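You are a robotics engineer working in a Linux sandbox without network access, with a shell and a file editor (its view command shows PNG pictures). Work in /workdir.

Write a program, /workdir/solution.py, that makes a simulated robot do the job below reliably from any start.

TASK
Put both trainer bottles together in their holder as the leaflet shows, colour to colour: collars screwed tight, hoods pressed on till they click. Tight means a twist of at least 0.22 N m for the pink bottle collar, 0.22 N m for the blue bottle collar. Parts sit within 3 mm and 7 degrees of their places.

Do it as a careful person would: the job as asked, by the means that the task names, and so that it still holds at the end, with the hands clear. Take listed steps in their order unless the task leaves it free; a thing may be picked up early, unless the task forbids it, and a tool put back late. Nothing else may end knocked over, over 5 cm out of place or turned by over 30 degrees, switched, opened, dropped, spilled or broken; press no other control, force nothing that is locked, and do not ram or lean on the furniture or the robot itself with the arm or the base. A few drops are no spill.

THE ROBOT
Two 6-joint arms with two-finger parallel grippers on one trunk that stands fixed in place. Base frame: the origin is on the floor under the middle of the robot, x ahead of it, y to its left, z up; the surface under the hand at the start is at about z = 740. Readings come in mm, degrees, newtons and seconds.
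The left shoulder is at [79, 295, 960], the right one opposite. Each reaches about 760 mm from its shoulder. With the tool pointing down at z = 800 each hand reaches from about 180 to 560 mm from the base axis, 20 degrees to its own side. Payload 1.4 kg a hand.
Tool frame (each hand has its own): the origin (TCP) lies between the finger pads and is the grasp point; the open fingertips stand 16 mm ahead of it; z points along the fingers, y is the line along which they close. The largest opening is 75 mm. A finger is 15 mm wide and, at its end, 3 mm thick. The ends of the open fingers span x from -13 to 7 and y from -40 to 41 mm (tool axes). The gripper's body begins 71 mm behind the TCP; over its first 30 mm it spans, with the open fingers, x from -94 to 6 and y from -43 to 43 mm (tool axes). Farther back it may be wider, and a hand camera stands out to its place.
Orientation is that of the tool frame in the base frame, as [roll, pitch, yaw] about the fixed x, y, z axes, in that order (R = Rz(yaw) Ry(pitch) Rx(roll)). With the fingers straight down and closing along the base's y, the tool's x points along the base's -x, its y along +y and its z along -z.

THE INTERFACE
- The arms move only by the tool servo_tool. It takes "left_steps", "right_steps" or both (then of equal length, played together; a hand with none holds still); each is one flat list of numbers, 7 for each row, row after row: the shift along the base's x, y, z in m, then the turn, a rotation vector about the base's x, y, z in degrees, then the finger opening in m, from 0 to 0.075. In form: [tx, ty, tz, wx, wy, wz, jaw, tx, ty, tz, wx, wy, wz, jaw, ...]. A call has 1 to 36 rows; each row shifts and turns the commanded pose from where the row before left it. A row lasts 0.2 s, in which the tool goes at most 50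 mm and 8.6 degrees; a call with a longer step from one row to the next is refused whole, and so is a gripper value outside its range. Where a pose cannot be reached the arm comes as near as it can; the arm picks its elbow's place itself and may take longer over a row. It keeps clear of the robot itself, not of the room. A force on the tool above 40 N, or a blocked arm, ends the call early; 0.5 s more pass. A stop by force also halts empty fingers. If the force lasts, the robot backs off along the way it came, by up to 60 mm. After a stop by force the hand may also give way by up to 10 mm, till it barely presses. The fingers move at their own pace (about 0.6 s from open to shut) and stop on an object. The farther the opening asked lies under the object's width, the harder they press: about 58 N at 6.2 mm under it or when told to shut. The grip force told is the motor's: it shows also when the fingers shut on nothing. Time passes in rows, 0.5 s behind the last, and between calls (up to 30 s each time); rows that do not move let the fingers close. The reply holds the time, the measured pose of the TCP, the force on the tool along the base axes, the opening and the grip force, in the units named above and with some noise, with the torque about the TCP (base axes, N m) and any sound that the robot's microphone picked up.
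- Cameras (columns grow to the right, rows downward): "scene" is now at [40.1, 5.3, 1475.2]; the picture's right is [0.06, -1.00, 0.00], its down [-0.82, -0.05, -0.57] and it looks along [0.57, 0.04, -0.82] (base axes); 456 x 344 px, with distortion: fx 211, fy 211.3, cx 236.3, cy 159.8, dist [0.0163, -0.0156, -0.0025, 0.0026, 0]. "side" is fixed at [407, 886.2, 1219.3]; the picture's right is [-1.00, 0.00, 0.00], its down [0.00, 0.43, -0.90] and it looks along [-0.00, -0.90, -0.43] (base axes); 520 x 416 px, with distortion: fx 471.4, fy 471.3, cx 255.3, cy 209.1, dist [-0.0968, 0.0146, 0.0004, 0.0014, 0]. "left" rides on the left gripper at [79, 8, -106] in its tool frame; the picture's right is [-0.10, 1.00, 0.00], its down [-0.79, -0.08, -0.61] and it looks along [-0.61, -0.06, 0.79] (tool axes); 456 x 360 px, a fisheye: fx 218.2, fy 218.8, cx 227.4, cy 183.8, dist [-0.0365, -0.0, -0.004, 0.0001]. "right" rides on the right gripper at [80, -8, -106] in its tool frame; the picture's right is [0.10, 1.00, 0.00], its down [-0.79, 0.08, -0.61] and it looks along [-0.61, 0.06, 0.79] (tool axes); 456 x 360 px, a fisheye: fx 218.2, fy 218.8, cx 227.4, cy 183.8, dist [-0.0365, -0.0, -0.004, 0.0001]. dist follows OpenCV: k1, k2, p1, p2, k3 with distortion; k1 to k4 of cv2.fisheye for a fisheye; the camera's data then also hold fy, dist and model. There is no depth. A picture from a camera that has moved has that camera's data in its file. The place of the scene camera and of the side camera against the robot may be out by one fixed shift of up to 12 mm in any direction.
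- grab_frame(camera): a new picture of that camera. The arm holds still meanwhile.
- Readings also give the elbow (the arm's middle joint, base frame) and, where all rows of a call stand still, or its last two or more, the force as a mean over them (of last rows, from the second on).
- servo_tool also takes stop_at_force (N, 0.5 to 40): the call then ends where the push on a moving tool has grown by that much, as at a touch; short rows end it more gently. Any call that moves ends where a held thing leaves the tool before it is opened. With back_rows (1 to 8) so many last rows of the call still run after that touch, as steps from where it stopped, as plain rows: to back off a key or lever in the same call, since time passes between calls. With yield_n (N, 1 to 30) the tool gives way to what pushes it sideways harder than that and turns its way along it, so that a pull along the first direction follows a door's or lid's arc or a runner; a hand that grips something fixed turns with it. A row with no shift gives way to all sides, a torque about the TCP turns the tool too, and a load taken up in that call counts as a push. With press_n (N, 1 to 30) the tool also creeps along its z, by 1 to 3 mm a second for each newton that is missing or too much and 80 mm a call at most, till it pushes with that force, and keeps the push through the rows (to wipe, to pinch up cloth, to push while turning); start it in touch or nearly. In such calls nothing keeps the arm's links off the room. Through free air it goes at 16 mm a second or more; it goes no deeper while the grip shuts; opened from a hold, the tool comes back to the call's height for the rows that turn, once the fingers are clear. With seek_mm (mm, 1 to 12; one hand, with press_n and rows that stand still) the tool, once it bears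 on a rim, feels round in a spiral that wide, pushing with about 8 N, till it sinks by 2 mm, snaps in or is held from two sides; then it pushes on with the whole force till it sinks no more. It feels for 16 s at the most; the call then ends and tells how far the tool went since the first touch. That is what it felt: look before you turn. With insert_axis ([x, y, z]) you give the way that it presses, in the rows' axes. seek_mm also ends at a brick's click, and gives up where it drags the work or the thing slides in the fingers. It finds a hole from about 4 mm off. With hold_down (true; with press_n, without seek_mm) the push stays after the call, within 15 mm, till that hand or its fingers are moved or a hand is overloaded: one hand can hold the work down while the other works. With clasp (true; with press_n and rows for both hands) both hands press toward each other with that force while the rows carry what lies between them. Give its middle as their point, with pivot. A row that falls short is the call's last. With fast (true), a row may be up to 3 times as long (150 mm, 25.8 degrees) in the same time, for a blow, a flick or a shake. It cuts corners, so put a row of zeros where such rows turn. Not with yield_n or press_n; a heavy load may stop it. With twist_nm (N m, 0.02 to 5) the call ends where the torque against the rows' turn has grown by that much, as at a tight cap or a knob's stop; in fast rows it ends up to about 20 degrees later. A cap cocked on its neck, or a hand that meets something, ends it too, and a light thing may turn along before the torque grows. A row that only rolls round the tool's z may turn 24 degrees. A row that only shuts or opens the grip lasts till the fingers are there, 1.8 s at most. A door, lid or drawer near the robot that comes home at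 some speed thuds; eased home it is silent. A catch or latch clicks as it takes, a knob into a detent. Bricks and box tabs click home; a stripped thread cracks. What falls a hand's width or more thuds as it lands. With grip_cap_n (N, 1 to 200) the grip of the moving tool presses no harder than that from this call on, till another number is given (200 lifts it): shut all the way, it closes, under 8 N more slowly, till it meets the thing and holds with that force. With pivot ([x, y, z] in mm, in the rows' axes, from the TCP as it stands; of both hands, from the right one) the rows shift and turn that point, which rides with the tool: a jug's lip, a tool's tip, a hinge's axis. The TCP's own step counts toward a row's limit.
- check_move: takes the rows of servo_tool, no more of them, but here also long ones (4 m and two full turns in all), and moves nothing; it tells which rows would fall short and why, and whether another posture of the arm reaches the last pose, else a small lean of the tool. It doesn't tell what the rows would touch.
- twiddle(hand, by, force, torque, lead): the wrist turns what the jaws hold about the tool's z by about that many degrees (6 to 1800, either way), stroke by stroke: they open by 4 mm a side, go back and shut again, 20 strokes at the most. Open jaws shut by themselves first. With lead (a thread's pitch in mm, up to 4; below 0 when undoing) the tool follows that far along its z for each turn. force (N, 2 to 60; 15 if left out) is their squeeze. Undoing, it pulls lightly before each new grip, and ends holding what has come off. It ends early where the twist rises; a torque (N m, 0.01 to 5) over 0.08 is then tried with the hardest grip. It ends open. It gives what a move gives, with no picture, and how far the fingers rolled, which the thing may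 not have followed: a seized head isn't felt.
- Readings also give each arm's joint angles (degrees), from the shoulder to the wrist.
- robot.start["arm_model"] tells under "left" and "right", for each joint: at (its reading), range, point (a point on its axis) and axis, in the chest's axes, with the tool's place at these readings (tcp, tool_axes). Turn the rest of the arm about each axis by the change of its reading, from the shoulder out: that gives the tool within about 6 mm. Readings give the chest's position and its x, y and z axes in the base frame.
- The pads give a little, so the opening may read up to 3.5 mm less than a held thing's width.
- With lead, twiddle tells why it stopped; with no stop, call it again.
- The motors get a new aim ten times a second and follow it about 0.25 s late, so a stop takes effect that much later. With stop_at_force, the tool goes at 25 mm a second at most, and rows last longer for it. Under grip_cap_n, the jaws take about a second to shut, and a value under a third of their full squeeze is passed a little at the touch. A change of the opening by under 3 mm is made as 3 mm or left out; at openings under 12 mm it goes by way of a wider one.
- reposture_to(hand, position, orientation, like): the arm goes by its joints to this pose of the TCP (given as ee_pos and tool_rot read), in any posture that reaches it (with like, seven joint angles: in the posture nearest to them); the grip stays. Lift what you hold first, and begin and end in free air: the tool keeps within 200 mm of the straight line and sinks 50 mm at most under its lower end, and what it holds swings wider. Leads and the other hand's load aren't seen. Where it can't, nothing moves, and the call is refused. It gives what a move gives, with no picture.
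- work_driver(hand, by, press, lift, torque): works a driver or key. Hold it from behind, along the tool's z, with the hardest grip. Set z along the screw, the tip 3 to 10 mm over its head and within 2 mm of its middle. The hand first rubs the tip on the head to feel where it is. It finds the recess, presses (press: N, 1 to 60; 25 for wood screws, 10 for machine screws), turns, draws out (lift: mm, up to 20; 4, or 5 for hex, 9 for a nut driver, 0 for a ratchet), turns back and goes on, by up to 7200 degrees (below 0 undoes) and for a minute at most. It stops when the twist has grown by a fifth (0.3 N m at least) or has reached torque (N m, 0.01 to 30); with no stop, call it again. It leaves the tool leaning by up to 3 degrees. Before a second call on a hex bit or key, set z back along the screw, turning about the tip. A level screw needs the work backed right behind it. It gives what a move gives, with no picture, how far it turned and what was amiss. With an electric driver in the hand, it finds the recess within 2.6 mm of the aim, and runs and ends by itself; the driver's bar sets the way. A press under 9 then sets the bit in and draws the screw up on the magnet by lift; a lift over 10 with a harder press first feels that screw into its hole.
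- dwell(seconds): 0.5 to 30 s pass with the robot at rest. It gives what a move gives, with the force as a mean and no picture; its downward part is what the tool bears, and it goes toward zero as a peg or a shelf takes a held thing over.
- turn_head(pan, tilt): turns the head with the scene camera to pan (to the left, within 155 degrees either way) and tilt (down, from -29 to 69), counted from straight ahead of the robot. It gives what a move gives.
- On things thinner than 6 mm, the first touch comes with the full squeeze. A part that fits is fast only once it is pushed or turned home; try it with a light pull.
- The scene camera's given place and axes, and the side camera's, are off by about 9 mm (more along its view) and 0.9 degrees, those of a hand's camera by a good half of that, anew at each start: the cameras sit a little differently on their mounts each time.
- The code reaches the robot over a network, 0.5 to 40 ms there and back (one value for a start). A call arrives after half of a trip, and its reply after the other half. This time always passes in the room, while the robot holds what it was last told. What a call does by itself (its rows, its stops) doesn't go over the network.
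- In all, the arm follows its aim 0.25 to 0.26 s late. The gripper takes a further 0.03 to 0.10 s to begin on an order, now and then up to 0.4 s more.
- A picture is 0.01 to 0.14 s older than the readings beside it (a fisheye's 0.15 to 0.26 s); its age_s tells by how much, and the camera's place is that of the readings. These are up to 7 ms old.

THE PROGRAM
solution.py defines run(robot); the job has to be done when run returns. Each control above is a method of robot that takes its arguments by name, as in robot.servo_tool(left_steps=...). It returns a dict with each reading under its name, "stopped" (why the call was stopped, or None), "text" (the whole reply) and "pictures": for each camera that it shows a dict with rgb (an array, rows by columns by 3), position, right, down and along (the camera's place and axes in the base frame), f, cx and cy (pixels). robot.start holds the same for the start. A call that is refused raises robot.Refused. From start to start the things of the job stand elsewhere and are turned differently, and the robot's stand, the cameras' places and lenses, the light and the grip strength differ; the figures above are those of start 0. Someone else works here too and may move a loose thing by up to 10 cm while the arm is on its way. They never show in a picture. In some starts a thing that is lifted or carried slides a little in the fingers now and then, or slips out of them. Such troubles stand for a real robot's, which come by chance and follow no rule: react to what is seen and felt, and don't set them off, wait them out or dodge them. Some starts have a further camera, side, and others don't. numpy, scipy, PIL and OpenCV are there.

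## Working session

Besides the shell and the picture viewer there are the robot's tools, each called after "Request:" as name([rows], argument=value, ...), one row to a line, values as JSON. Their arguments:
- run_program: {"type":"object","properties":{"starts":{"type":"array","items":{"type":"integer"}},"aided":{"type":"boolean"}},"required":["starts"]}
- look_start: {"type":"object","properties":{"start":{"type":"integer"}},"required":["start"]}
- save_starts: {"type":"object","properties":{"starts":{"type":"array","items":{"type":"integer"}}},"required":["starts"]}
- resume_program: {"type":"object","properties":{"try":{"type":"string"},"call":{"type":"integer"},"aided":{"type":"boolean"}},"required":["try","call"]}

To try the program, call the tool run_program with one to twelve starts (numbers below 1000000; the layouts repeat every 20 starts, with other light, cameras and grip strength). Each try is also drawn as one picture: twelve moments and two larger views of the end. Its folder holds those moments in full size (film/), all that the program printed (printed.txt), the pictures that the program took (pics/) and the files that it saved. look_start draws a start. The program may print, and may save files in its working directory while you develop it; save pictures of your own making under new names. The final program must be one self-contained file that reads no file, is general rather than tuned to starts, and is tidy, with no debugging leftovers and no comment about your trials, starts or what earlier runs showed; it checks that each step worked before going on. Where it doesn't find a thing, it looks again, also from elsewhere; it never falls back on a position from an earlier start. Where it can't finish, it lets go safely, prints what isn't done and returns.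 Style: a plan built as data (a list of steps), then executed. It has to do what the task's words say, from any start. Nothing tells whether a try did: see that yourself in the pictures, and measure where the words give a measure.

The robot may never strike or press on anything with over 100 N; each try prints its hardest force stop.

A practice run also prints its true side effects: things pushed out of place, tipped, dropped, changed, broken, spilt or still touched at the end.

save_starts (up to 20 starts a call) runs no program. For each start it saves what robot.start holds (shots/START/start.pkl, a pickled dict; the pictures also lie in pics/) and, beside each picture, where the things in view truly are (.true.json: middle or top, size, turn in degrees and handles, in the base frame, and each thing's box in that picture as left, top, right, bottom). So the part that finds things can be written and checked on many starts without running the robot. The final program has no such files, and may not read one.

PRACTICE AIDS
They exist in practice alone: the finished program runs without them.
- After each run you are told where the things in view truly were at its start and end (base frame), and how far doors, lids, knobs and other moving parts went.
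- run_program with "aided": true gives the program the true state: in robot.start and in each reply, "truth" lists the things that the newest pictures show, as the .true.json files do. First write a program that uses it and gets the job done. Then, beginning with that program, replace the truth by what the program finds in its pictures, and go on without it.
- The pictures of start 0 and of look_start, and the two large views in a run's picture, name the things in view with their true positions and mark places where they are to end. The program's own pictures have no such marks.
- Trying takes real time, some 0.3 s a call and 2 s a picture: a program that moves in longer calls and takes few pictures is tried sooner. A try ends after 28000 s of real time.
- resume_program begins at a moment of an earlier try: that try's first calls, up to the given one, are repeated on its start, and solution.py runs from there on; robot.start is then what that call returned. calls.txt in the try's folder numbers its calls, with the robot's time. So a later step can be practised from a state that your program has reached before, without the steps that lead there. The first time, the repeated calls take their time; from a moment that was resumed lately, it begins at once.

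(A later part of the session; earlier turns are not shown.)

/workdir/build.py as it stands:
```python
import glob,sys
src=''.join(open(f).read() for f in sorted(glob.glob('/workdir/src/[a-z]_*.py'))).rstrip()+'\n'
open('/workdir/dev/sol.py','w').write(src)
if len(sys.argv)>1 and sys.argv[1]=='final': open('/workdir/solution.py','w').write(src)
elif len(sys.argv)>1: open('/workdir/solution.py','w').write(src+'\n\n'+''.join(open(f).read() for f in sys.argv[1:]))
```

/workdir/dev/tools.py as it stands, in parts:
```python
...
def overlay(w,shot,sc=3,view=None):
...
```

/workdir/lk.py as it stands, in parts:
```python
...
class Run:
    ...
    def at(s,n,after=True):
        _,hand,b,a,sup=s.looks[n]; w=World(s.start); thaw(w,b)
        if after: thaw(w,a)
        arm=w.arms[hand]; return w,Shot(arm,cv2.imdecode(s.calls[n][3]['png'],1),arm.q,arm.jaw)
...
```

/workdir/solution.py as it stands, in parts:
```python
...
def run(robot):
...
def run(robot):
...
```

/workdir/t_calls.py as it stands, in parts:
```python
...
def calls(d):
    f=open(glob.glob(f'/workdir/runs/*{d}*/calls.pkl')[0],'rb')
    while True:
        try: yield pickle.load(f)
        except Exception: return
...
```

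```bash
cd /workdir; python3 build.py final; diff /tmp/solution_025.py solution.py; python3 -m py_compile solution.py && echo compiles; grep -nE 'open\(|pickle|truth|imread|imwrite' solution.py; for d in runs/030_* runs/025_*; do echo $d first $(stat -c %y $d/pics/000_left.png | cut -c12-19) last $(stat -c %y $d/film.png | cut -c12-19) $(stat -c %y $d/start.pkl 2>/dev/null| cut -c12-19) $(stat -c %y $d/out.txt 2>/dev/null| cut -c12-19); done; uptime; ps aux --sort=-%cpu | head -5 | cut -c1-150
```

```text
387a388,392
>     def balanced(self):
>         """The picture without its colour cast; what is overexposed stays white."""
>         gains = self.arm.white_balance
>         return np.minimum(self.rgb * gains, 255 * gains.min())
> 
648c653
<         self.image, self.lens = shot.rgb * shot.arm.white_balance, shot.arm.lens
---
>         self.image, self.lens = shot.balanced(), shot.arm.lens
compiles
runs/030_start143 first 00:00:00 last 00:00:00 17:48:30 20:46:49
runs/030_start207 first 00:00:00 last 00:00:00 17:50:23 20:39:08
runs/030_start218 first 00:00:00 last 00:00:00 17:48:36 20:52:43
runs/030_start235 first 00:00:00 last 00:00:00 17:48:33 20:59:19
runs/030_start270 first 00:00:00 last 00:00:00 17:50:18 20:37:44
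runs/030_start273 first 00:00:00 last 00:00:00 17:48:35 20:38:15
runs/025_start141 first 00:00:00 last 00:00:00
runs/025_start142 first 00:00:00 last 00:00:00
runs/025_start143 first 00:00:00 last 00:00:00
runs/025_start144 first 00:00:00 last 00:00:00
runs/025_start145 first 00:00:00 last 00:00:00
runs/025_start146 first 00:00:00 last 00:00:00
runs/025_start147 first 00:00:00 last 00:00:00
runs/025_start148 first 00:00:00 last 00:00:00
runs/025_start150 first 00:00:00 last 00:00:00
runs/025_start154 first 00:00:00 last 00:00:00
runs/025_start157 first 00:00:00 last 00:00:00
runs/025_start160 first 00:00:00 last 00:00:00
 21:02:21 up 13:46,  0 users,  load average: 0.02, 0.06, 0.08
USER       PID %CPU %MEM    VSZ   RSS TTY      STAT START   TIME COMMAND
agent     6668  1.9  0.0   5608  2808 ?        S    21:02   0:00 bash /dev/fd/3
root       406  0.7  0.0      0     0 ?        I    07:15   6:33 [kdamond.0]
root         1  0.6  0.3  65960 13748 ?        S<Ll 07:15   5:21 /process_api --firecracker-init --addr 0.0.0.0:2024 --max-ws-buffer-size 32768 --bloc
```

View /workdir/runs/030_start235/film.png

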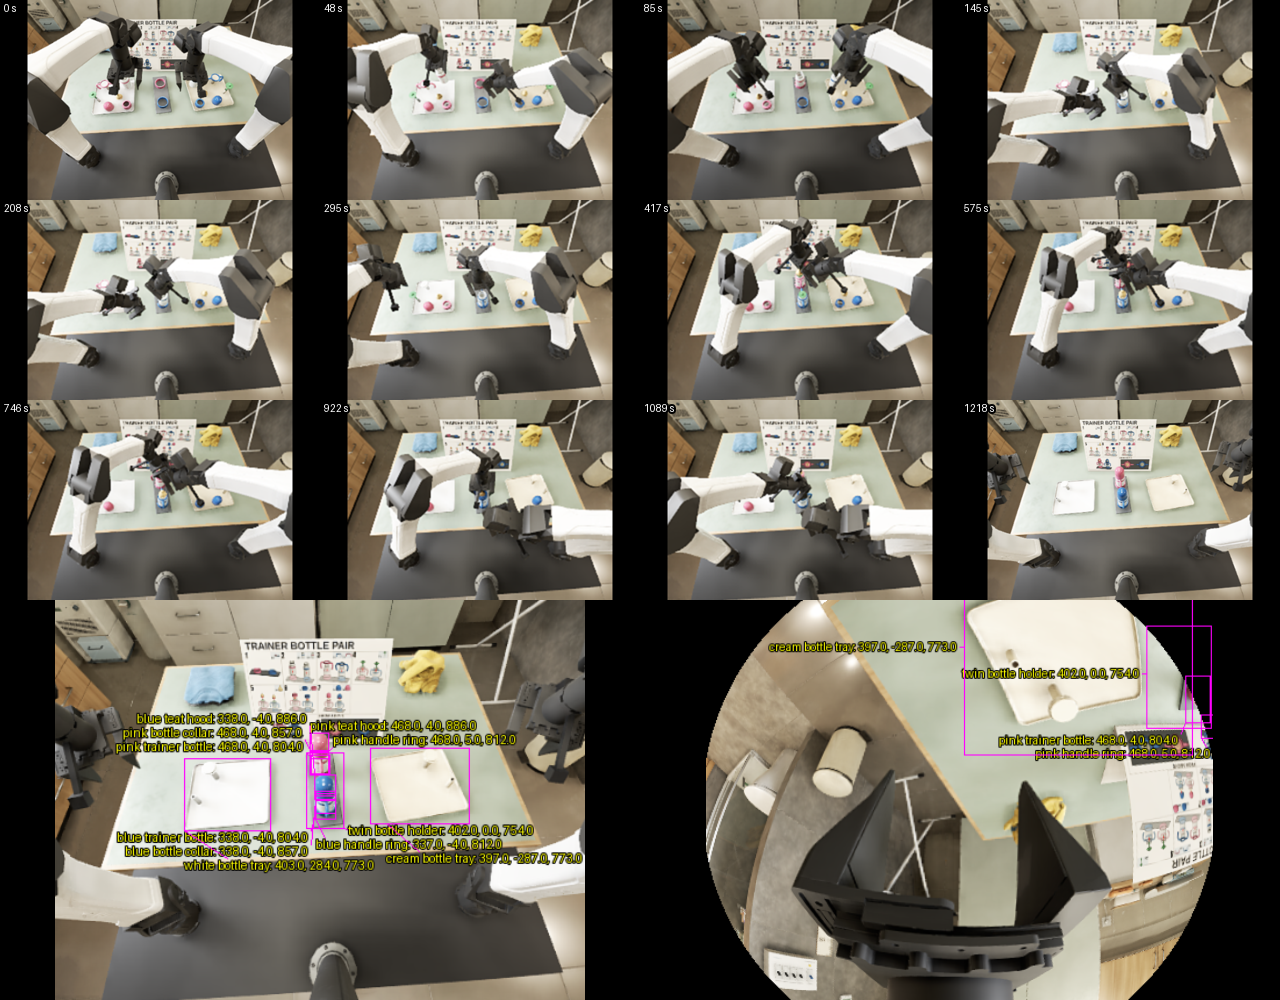

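```bash
cd /workdir; cat > t_same.py <<'EOF'
"""Feeds solution.py the recorded replies of a try and compares each of its calls with the recorded one."""
import sys,pickle,io,contextlib,importlib.util,numpy as np,cv2
def load(f):
    out=[]
    with open(f,'rb') as h:
        while 1:
            try: out.append(pickle.load(h))
            except EOFError: return out
class Differs(BaseException): pass
class Replay:
    class Refused(Exception): pass
    def __init__(s,d): s.start=pickle.load(open(d+'/start.pkl','rb')); s.calls=load(d+'/calls.pkl'); s.k=0; s.worst=0.
    def __getattr__(s,name):
        def call(**kw):
            if s.k>=len(s.calls): raise Differs('more calls than recorded')
            n,nm,k0,e=s.calls[s.k]; s.k+=1
            if nm!=name or set(kw)!=set(k0): raise Differs(f'call {n}: {name} vs {nm}')
            for key,v in kw.items():
                if isinstance(v,list):
                    if len(v)!=len(k0[key]): raise Differs(f'call {n}: rows')
                    s.worst=max(s.worst,float(abs(np.array(v)-k0[key]).max()))
                elif v!=k0[key]: raise Differs(f'call {n}: {key}')
            e=dict(e)
            if name=='grab_frame': e['pictures']={kw['camera']:dict(rgb=cv2.imdecode(e.pop('png'),1))}
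            return e
        return call
def one(d):
    spec=importlib.util.spec_from_file_location('solution','/workdir/solution.py'); m=importlib.util.module_from_spec(spec); sys.modules['solution']=m; spec.loader.exec_module(m)
    r,buf,why=Replay(d),io.StringIO(),'returned'
    try:
        with contextlib.redirect_stdout(buf): m.run(r)
    except Differs as e: why=f'DIFFERS {e}'
    return f'{d[-3:]}: {why}; {r.k} of {len(r.calls)} calls; largest difference {r.worst:.2g}; printed {buf.getvalue().splitlines()}'
if __name__=='__main__':
    from multiprocessing import Pool
    for x in Pool(2).imap(one,[f'/workdir/runs/030_start{n}' for n in (273,235,207,218,270,143)]): print(x,flush=True)
EOF
(OMP_NUM_THREADS=1 OPENBLAS_NUM_THREADS=1 PYTHONDONTWRITEBYTECODE=1 nohup python3 t_same.py > /tmp/same.txt 2>&1 &) ; sed -n 17,31p runs/030_start235/out.txt | cut -c1-200; sed -n 42,58p runs/030_start235/out.txt | cut -c1-160; for a in "235 pink.teat" "207 pink.hood"; do set -- $a; grep -n "^ *$2 \[" runs/030_start$1/out.txt | cut -c1-120; done
python3 - <<'EOF'
import sys; sys.path.insert(0,'/workdir')
from lk import *
ims=[]
for d,ns in (('030_start235',(36,43,44,127,128,308)),('030_start207',(77,78,691))):
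    r=Run('/workdir/runs/'+d)
    for n in ns:
        n=min(r.looks,key=lambda k:abs(k-n)); w,s=r.at(n)
        im=np.ascontiguousarray(overlay(w,s,2)); im=cv2.resize(im,None,fx=.66,fy=.66,interpolation=cv2.INTER_AREA); cv2.putText(im,f'{d[-3:]}:{n} {r.looks[n][1]}',(5,20),0,.7,(0,0,255),2); ims.append(im)
cv2.imwrite('/workdir/v/retry.png',np.vstack([np.hstack(ims[i:i+3]) for i in (0,3,6)]))
EOF
```

```text
  look 20 l pwe9 pbo9 pri9 pte10 
  look 22 l pwe9 pbo8 pri9 pte10 
  look 24 l pwe9 pbo8 pri10 pte10 
   fingers left 0 20 n26 z 827.2 lag [-0.1 -0.5 -0.6] [0.1 0.1 0.1] F [-0.1, 0.3, 1.9] T [0.0, 0.08, 0.02] w 50.8 g 15.8
  look 28 l pwe9 pbo9 pri9 pte10  | held bottle 0.92 in [25.7 -0.1 80.6] lean 0.4 off [  3.3 208.8  58.3]
  look 30 r pwe8 pte5 pco7 bwe8 bbo1  | held bottle -1.00 in [25.7 -0.1 80.6] lean 0.4 off [  3.  208.   59.9]
  look 32 l pwe9 pbo9 bwe9 bbo7 bte10 bco7 bho8  | held bottle 0.92 in [27.4 -0.3 80.7] lean 0.9 off [ 0.3  2.3 42.5]
  look 33 l pwe8 pbo10 bwe5 bbo8 bte7 bco5 bho6  | held bottle 0.95 in [27.4 -0.4 80.7] lean 1.2 off [-0.5  3.1 41.9]
  look 35 l pwe10 pbo7 bwe10 bbo8 bte9 bco8 bho9  | held bottle 0.68 in [27.5 -0.4 80.6] lean 0.8 off [-2.4  2.9 29.4]
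  look 36 r pwe7 pbo9 pte6 pco7 bwe8 bbo4  | held bottle 0.88 in [27.6 -0.4 80.4] lean 0.8 off [-2.5  3.  30.1]
  look 38 l pwe9 pbo9 bwe9 bbo9 bte10 bco8 bho10  | held bottle 0.89 in [27.6 -0.4 80.4] lean 0.1 off [-0.5  0.1 23.2]
  look 39 r pwe7 pbo9 pte8 pco8 bwe8 bbo5  | held bottle 0.86 in [27.6 -0.4 80.4] lean 0.1 off [-0.6  0.2 23.5]
   STOP 40 stopped in row 6 (left hand): the force on the tool changed by as much as was asked; the commanded pose now lies on the row's line, as far along as the tool got
   TEXT 40 ["stopped in row 6 (left hand): the force on the tool changed by as much as was asked; the commanded pose now lies on the row's line, as far along as the tool got"]
   STOP 41 stopped in row 4 (left hand): the force on the tool changed by as much as was asked; the commanded pose now lies on the row's line, as far along as the tool got
  RECOVER 47
   fingers left 75.0 None n48 z 855.5 lag [ 0.3 -0.1  1.5] [ 0.1  0.  -0.1] F [3.2, -2.8, 0.6] T [-0.02, -0.02, 0.0] w 74.6 g 0.0
      pink well [460.7   9.1 740.7] lean 1.1 yaw 22
      pink bottle [459.9   8.4 746.9] lean 0.8 yaw -8
      pink ring [446.4 336.6 801.5] lean 0.1 yaw 92
      pink straw [363.7 376.9 743.3] lean 0.9 yaw -12
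      pink teat [385.4 260.6 744.8] lean 1.1 yaw 1
      pink collar [327.  208.8 744.9] lean 1.1 yaw 1
      pink hood [321.1 311.9 743.1] lean 0.6 yaw 4
      blue well [330.3  -0.2 740.5] lean 0.8 yaw -18
      blue bottle [ 450.4 -197.4  745.5] lean 1.7 yaw 11
      blue ring [ 453.3 -320.6  802.4] lean 0.4 yaw 98
      blue straw [ 378.4 -373.9  743.6] lean 0.7 yaw 0
      blue teat [ 381.  -256.6  743.9] lean 0.8 yaw -0
      blue collar [ 314.8 -214.6  745.1] lean 0.2 yaw 0
      blue hood [ 325.6 -316.2  743.2] lean 2.1 yaw 14
===== fit pink bottle call 69 t=85.2 cpu=24
6:      pink teat [386.1 260.  744.4] lean 0.5 yaw 1
48:      pink teat [385.4 260.6 744.8] lean 1.1 yaw 1
104:      pink teat [386.4 259.9 744.4] lean 1.3 yaw 1
229:      pink teat [469.5 229.4 744.4] lean 1.8 yaw -1
619:      pink teat [462.5   6.9 860.6] lean 1.0 yaw -36
8:      pink hood [265.  366.8 743.7] lean 1.8 yaw 1
64:      pink hood [266.4 364.3 743.3] lean 2.2 yaw 1
421:      pink hood [289.9 294.6 744. ] lean 0.4 yaw 1
495:      pink hood [373.3 -10.8 863.6] lean 1.4 yaw 5
```

View /workdir/v/retry.png

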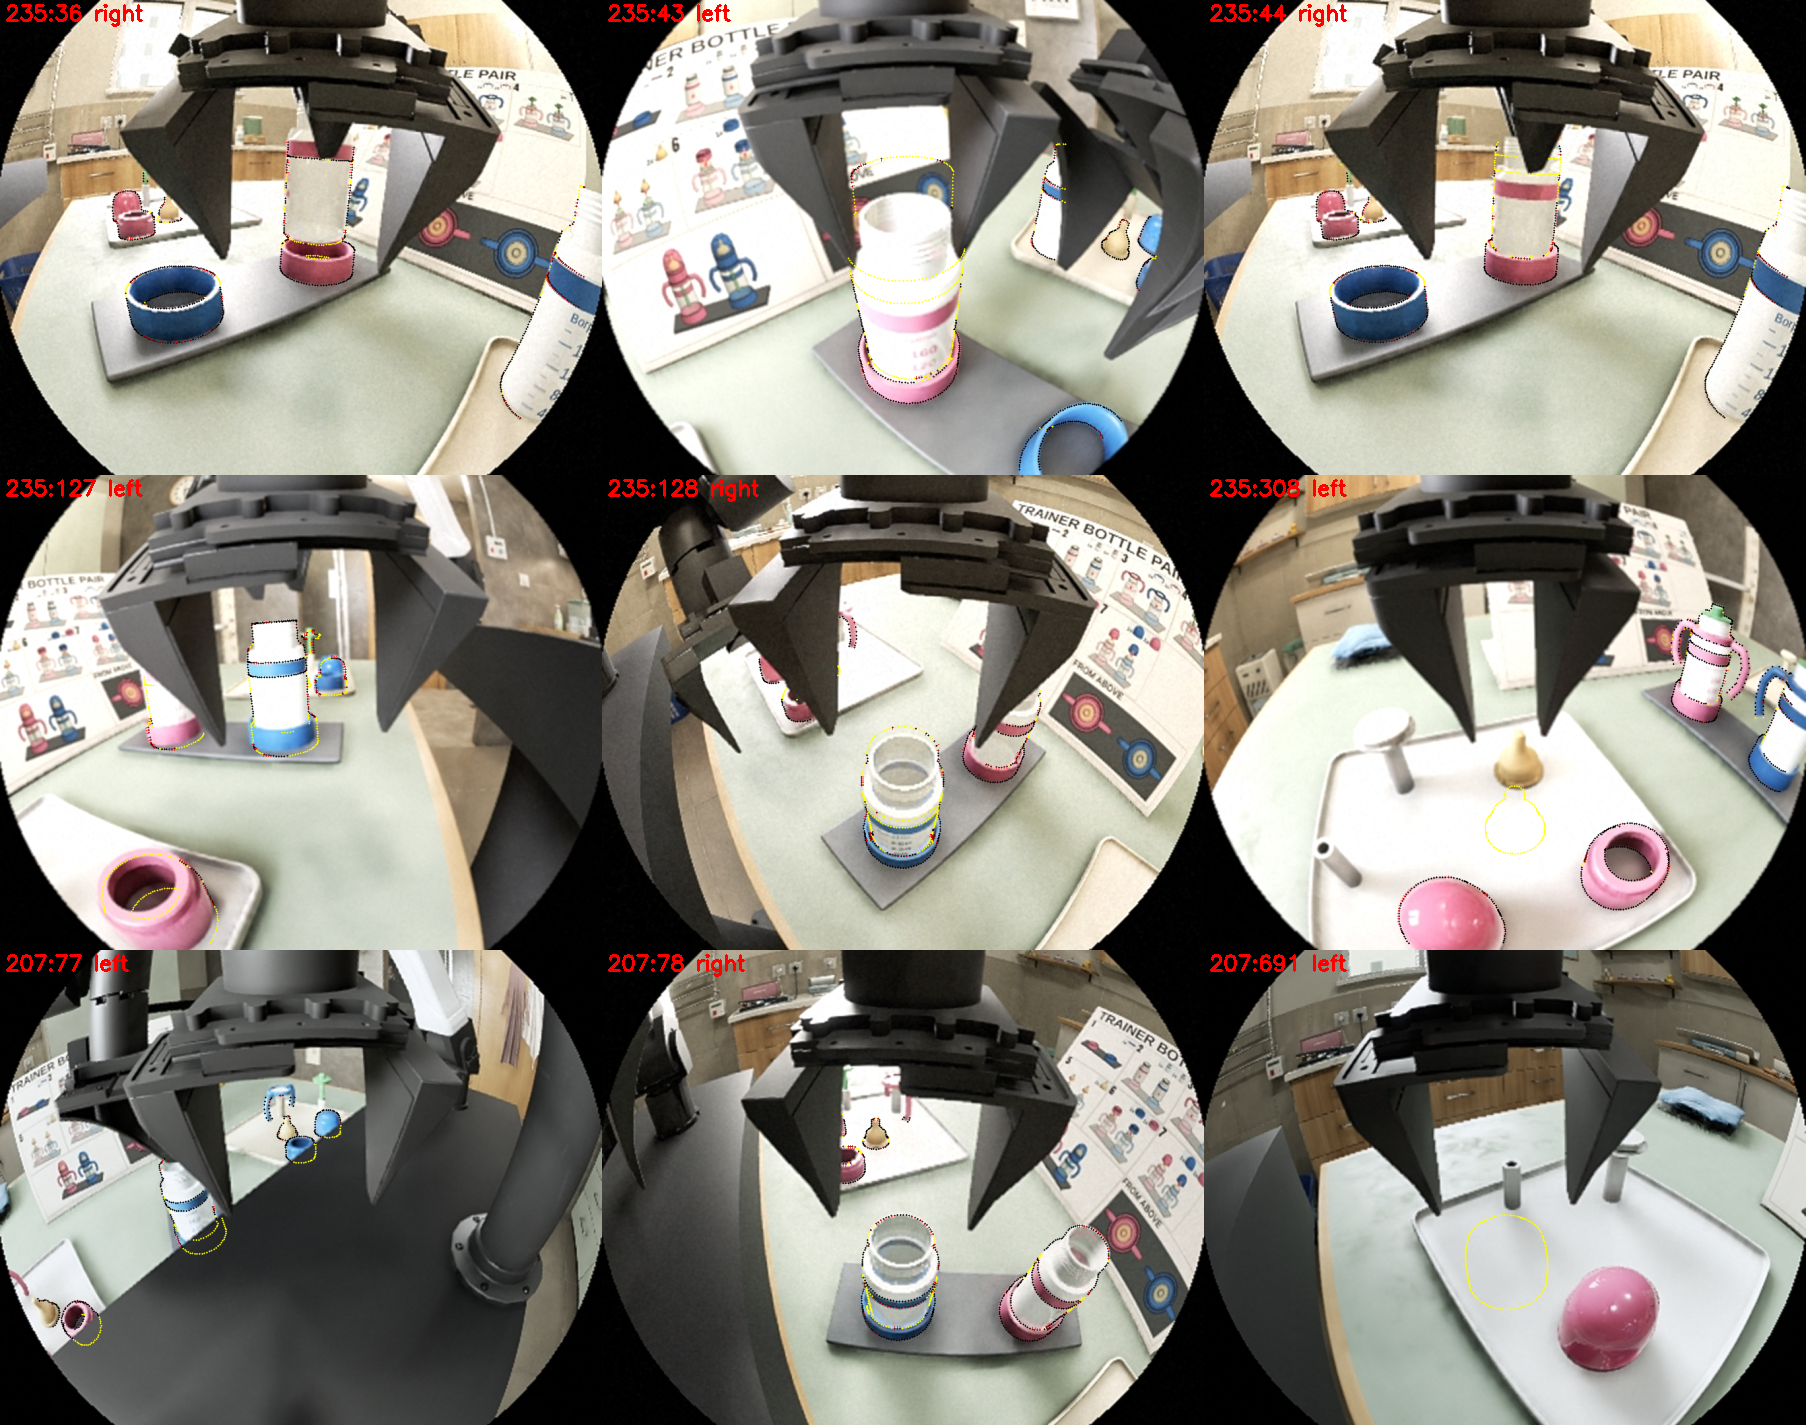

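```bash
cd /workdir; for i in $(seq 1 110); do pgrep -f t_same.py >/dev/null || break; [ $(grep -c calls /tmp/same.txt) -ge 6 ] && break; sleep 5; done; cat /tmp/same.txt
```

```text
273: returned; 747 of 747 calls; largest difference 0; printed ['Both bottles are put together.']
235: returned; 958 of 958 calls; largest difference 0; printed ['fit pink bottle: the pink bottle has left the hand', 'fit blue bottle: the blue bottle does not sit right', 'fit pink teat: the pink teat is not where it was', 'Both bottles are put together.']
207: returned; 802 of 802 calls; largest difference 0; printed ['fit blue bottle: the blue bottle does not sit right', 'fit pink hood: the pink hood is not where it was', 'Both bottles are put together.']
218: returned; 846 of 846 calls; largest difference 0; printed ['Both bottles are put together.']
270: returned; 753 of 753 calls; largest difference 0; printed ['Both bottles are put together.']
143: returned; 774 of 774 calls; largest difference 0; printed ['Both bottles are put together.']
```

```bash
cd /workdir; cat src/[a-z]_*.py | diff -B - solution.py && echo same as src; grep -nE '^\s*(import|from) |#' solution.py; awk 'length>120' solution.py | wc -l; tail -12 solution.py
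```

```text
same as src
7:import itertools
8:from contextlib import suppress
9:from dataclasses import dataclass
11:import cv2
12:import numpy as np
13:from scipy.spatial.distance import cdist
14:from scipy.spatial.transform import Rotation
18:# ---------------------------------------------------------------- geometry and kinematics
190:# ---------------------------------------------------------------- the arms and their cameras
452:# ---------------------------------------------------------------- the parts and their outlines
754:# ---------------------------------------------------------------- what is where
1020:# ---------------------------------------------------------------- keeping clear
1035:    grasp: float      # of the pinch over the part's foot
1036:    width: float      # of the part between the fingers
1037:    force: float      # of the grip, N
1038:    lift: float       # till it is free of what it stood on
1039:    seat: float       # of its foot over the bottle's, when it is home
1040:    clear: float      # over the seat, where it is free to move sideways
1041:    mouth: float      # over the seat, where it has to be in line
1042:    drop: float       # over the seat, where it is let go
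1043:    rest: float       # over the seat, the most at which it counts as on
1044:    rim: float        # over the seat, of what it has to meet
1400:# ---------------------------------------------------------------- moving and looking
1618:# ---------------------------------------------------------------- the job
0
            print(f"{action} {colour} {kind}: {trouble}")


def run(robot):
    worker, done = Worker(robot), set()
    for phase in (worker.survey, lambda: execute(worker, PLAN, done), worker.finish):
        try:
            phase()
        except Exception as trouble:
            print(f"Held up: {trouble}")
    left = [" ".join(step).replace("_", " ") for step in PLAN if step not in done]
    print("Not done: " + ", ".join(left) if left else "Both bottles are put together.")
```

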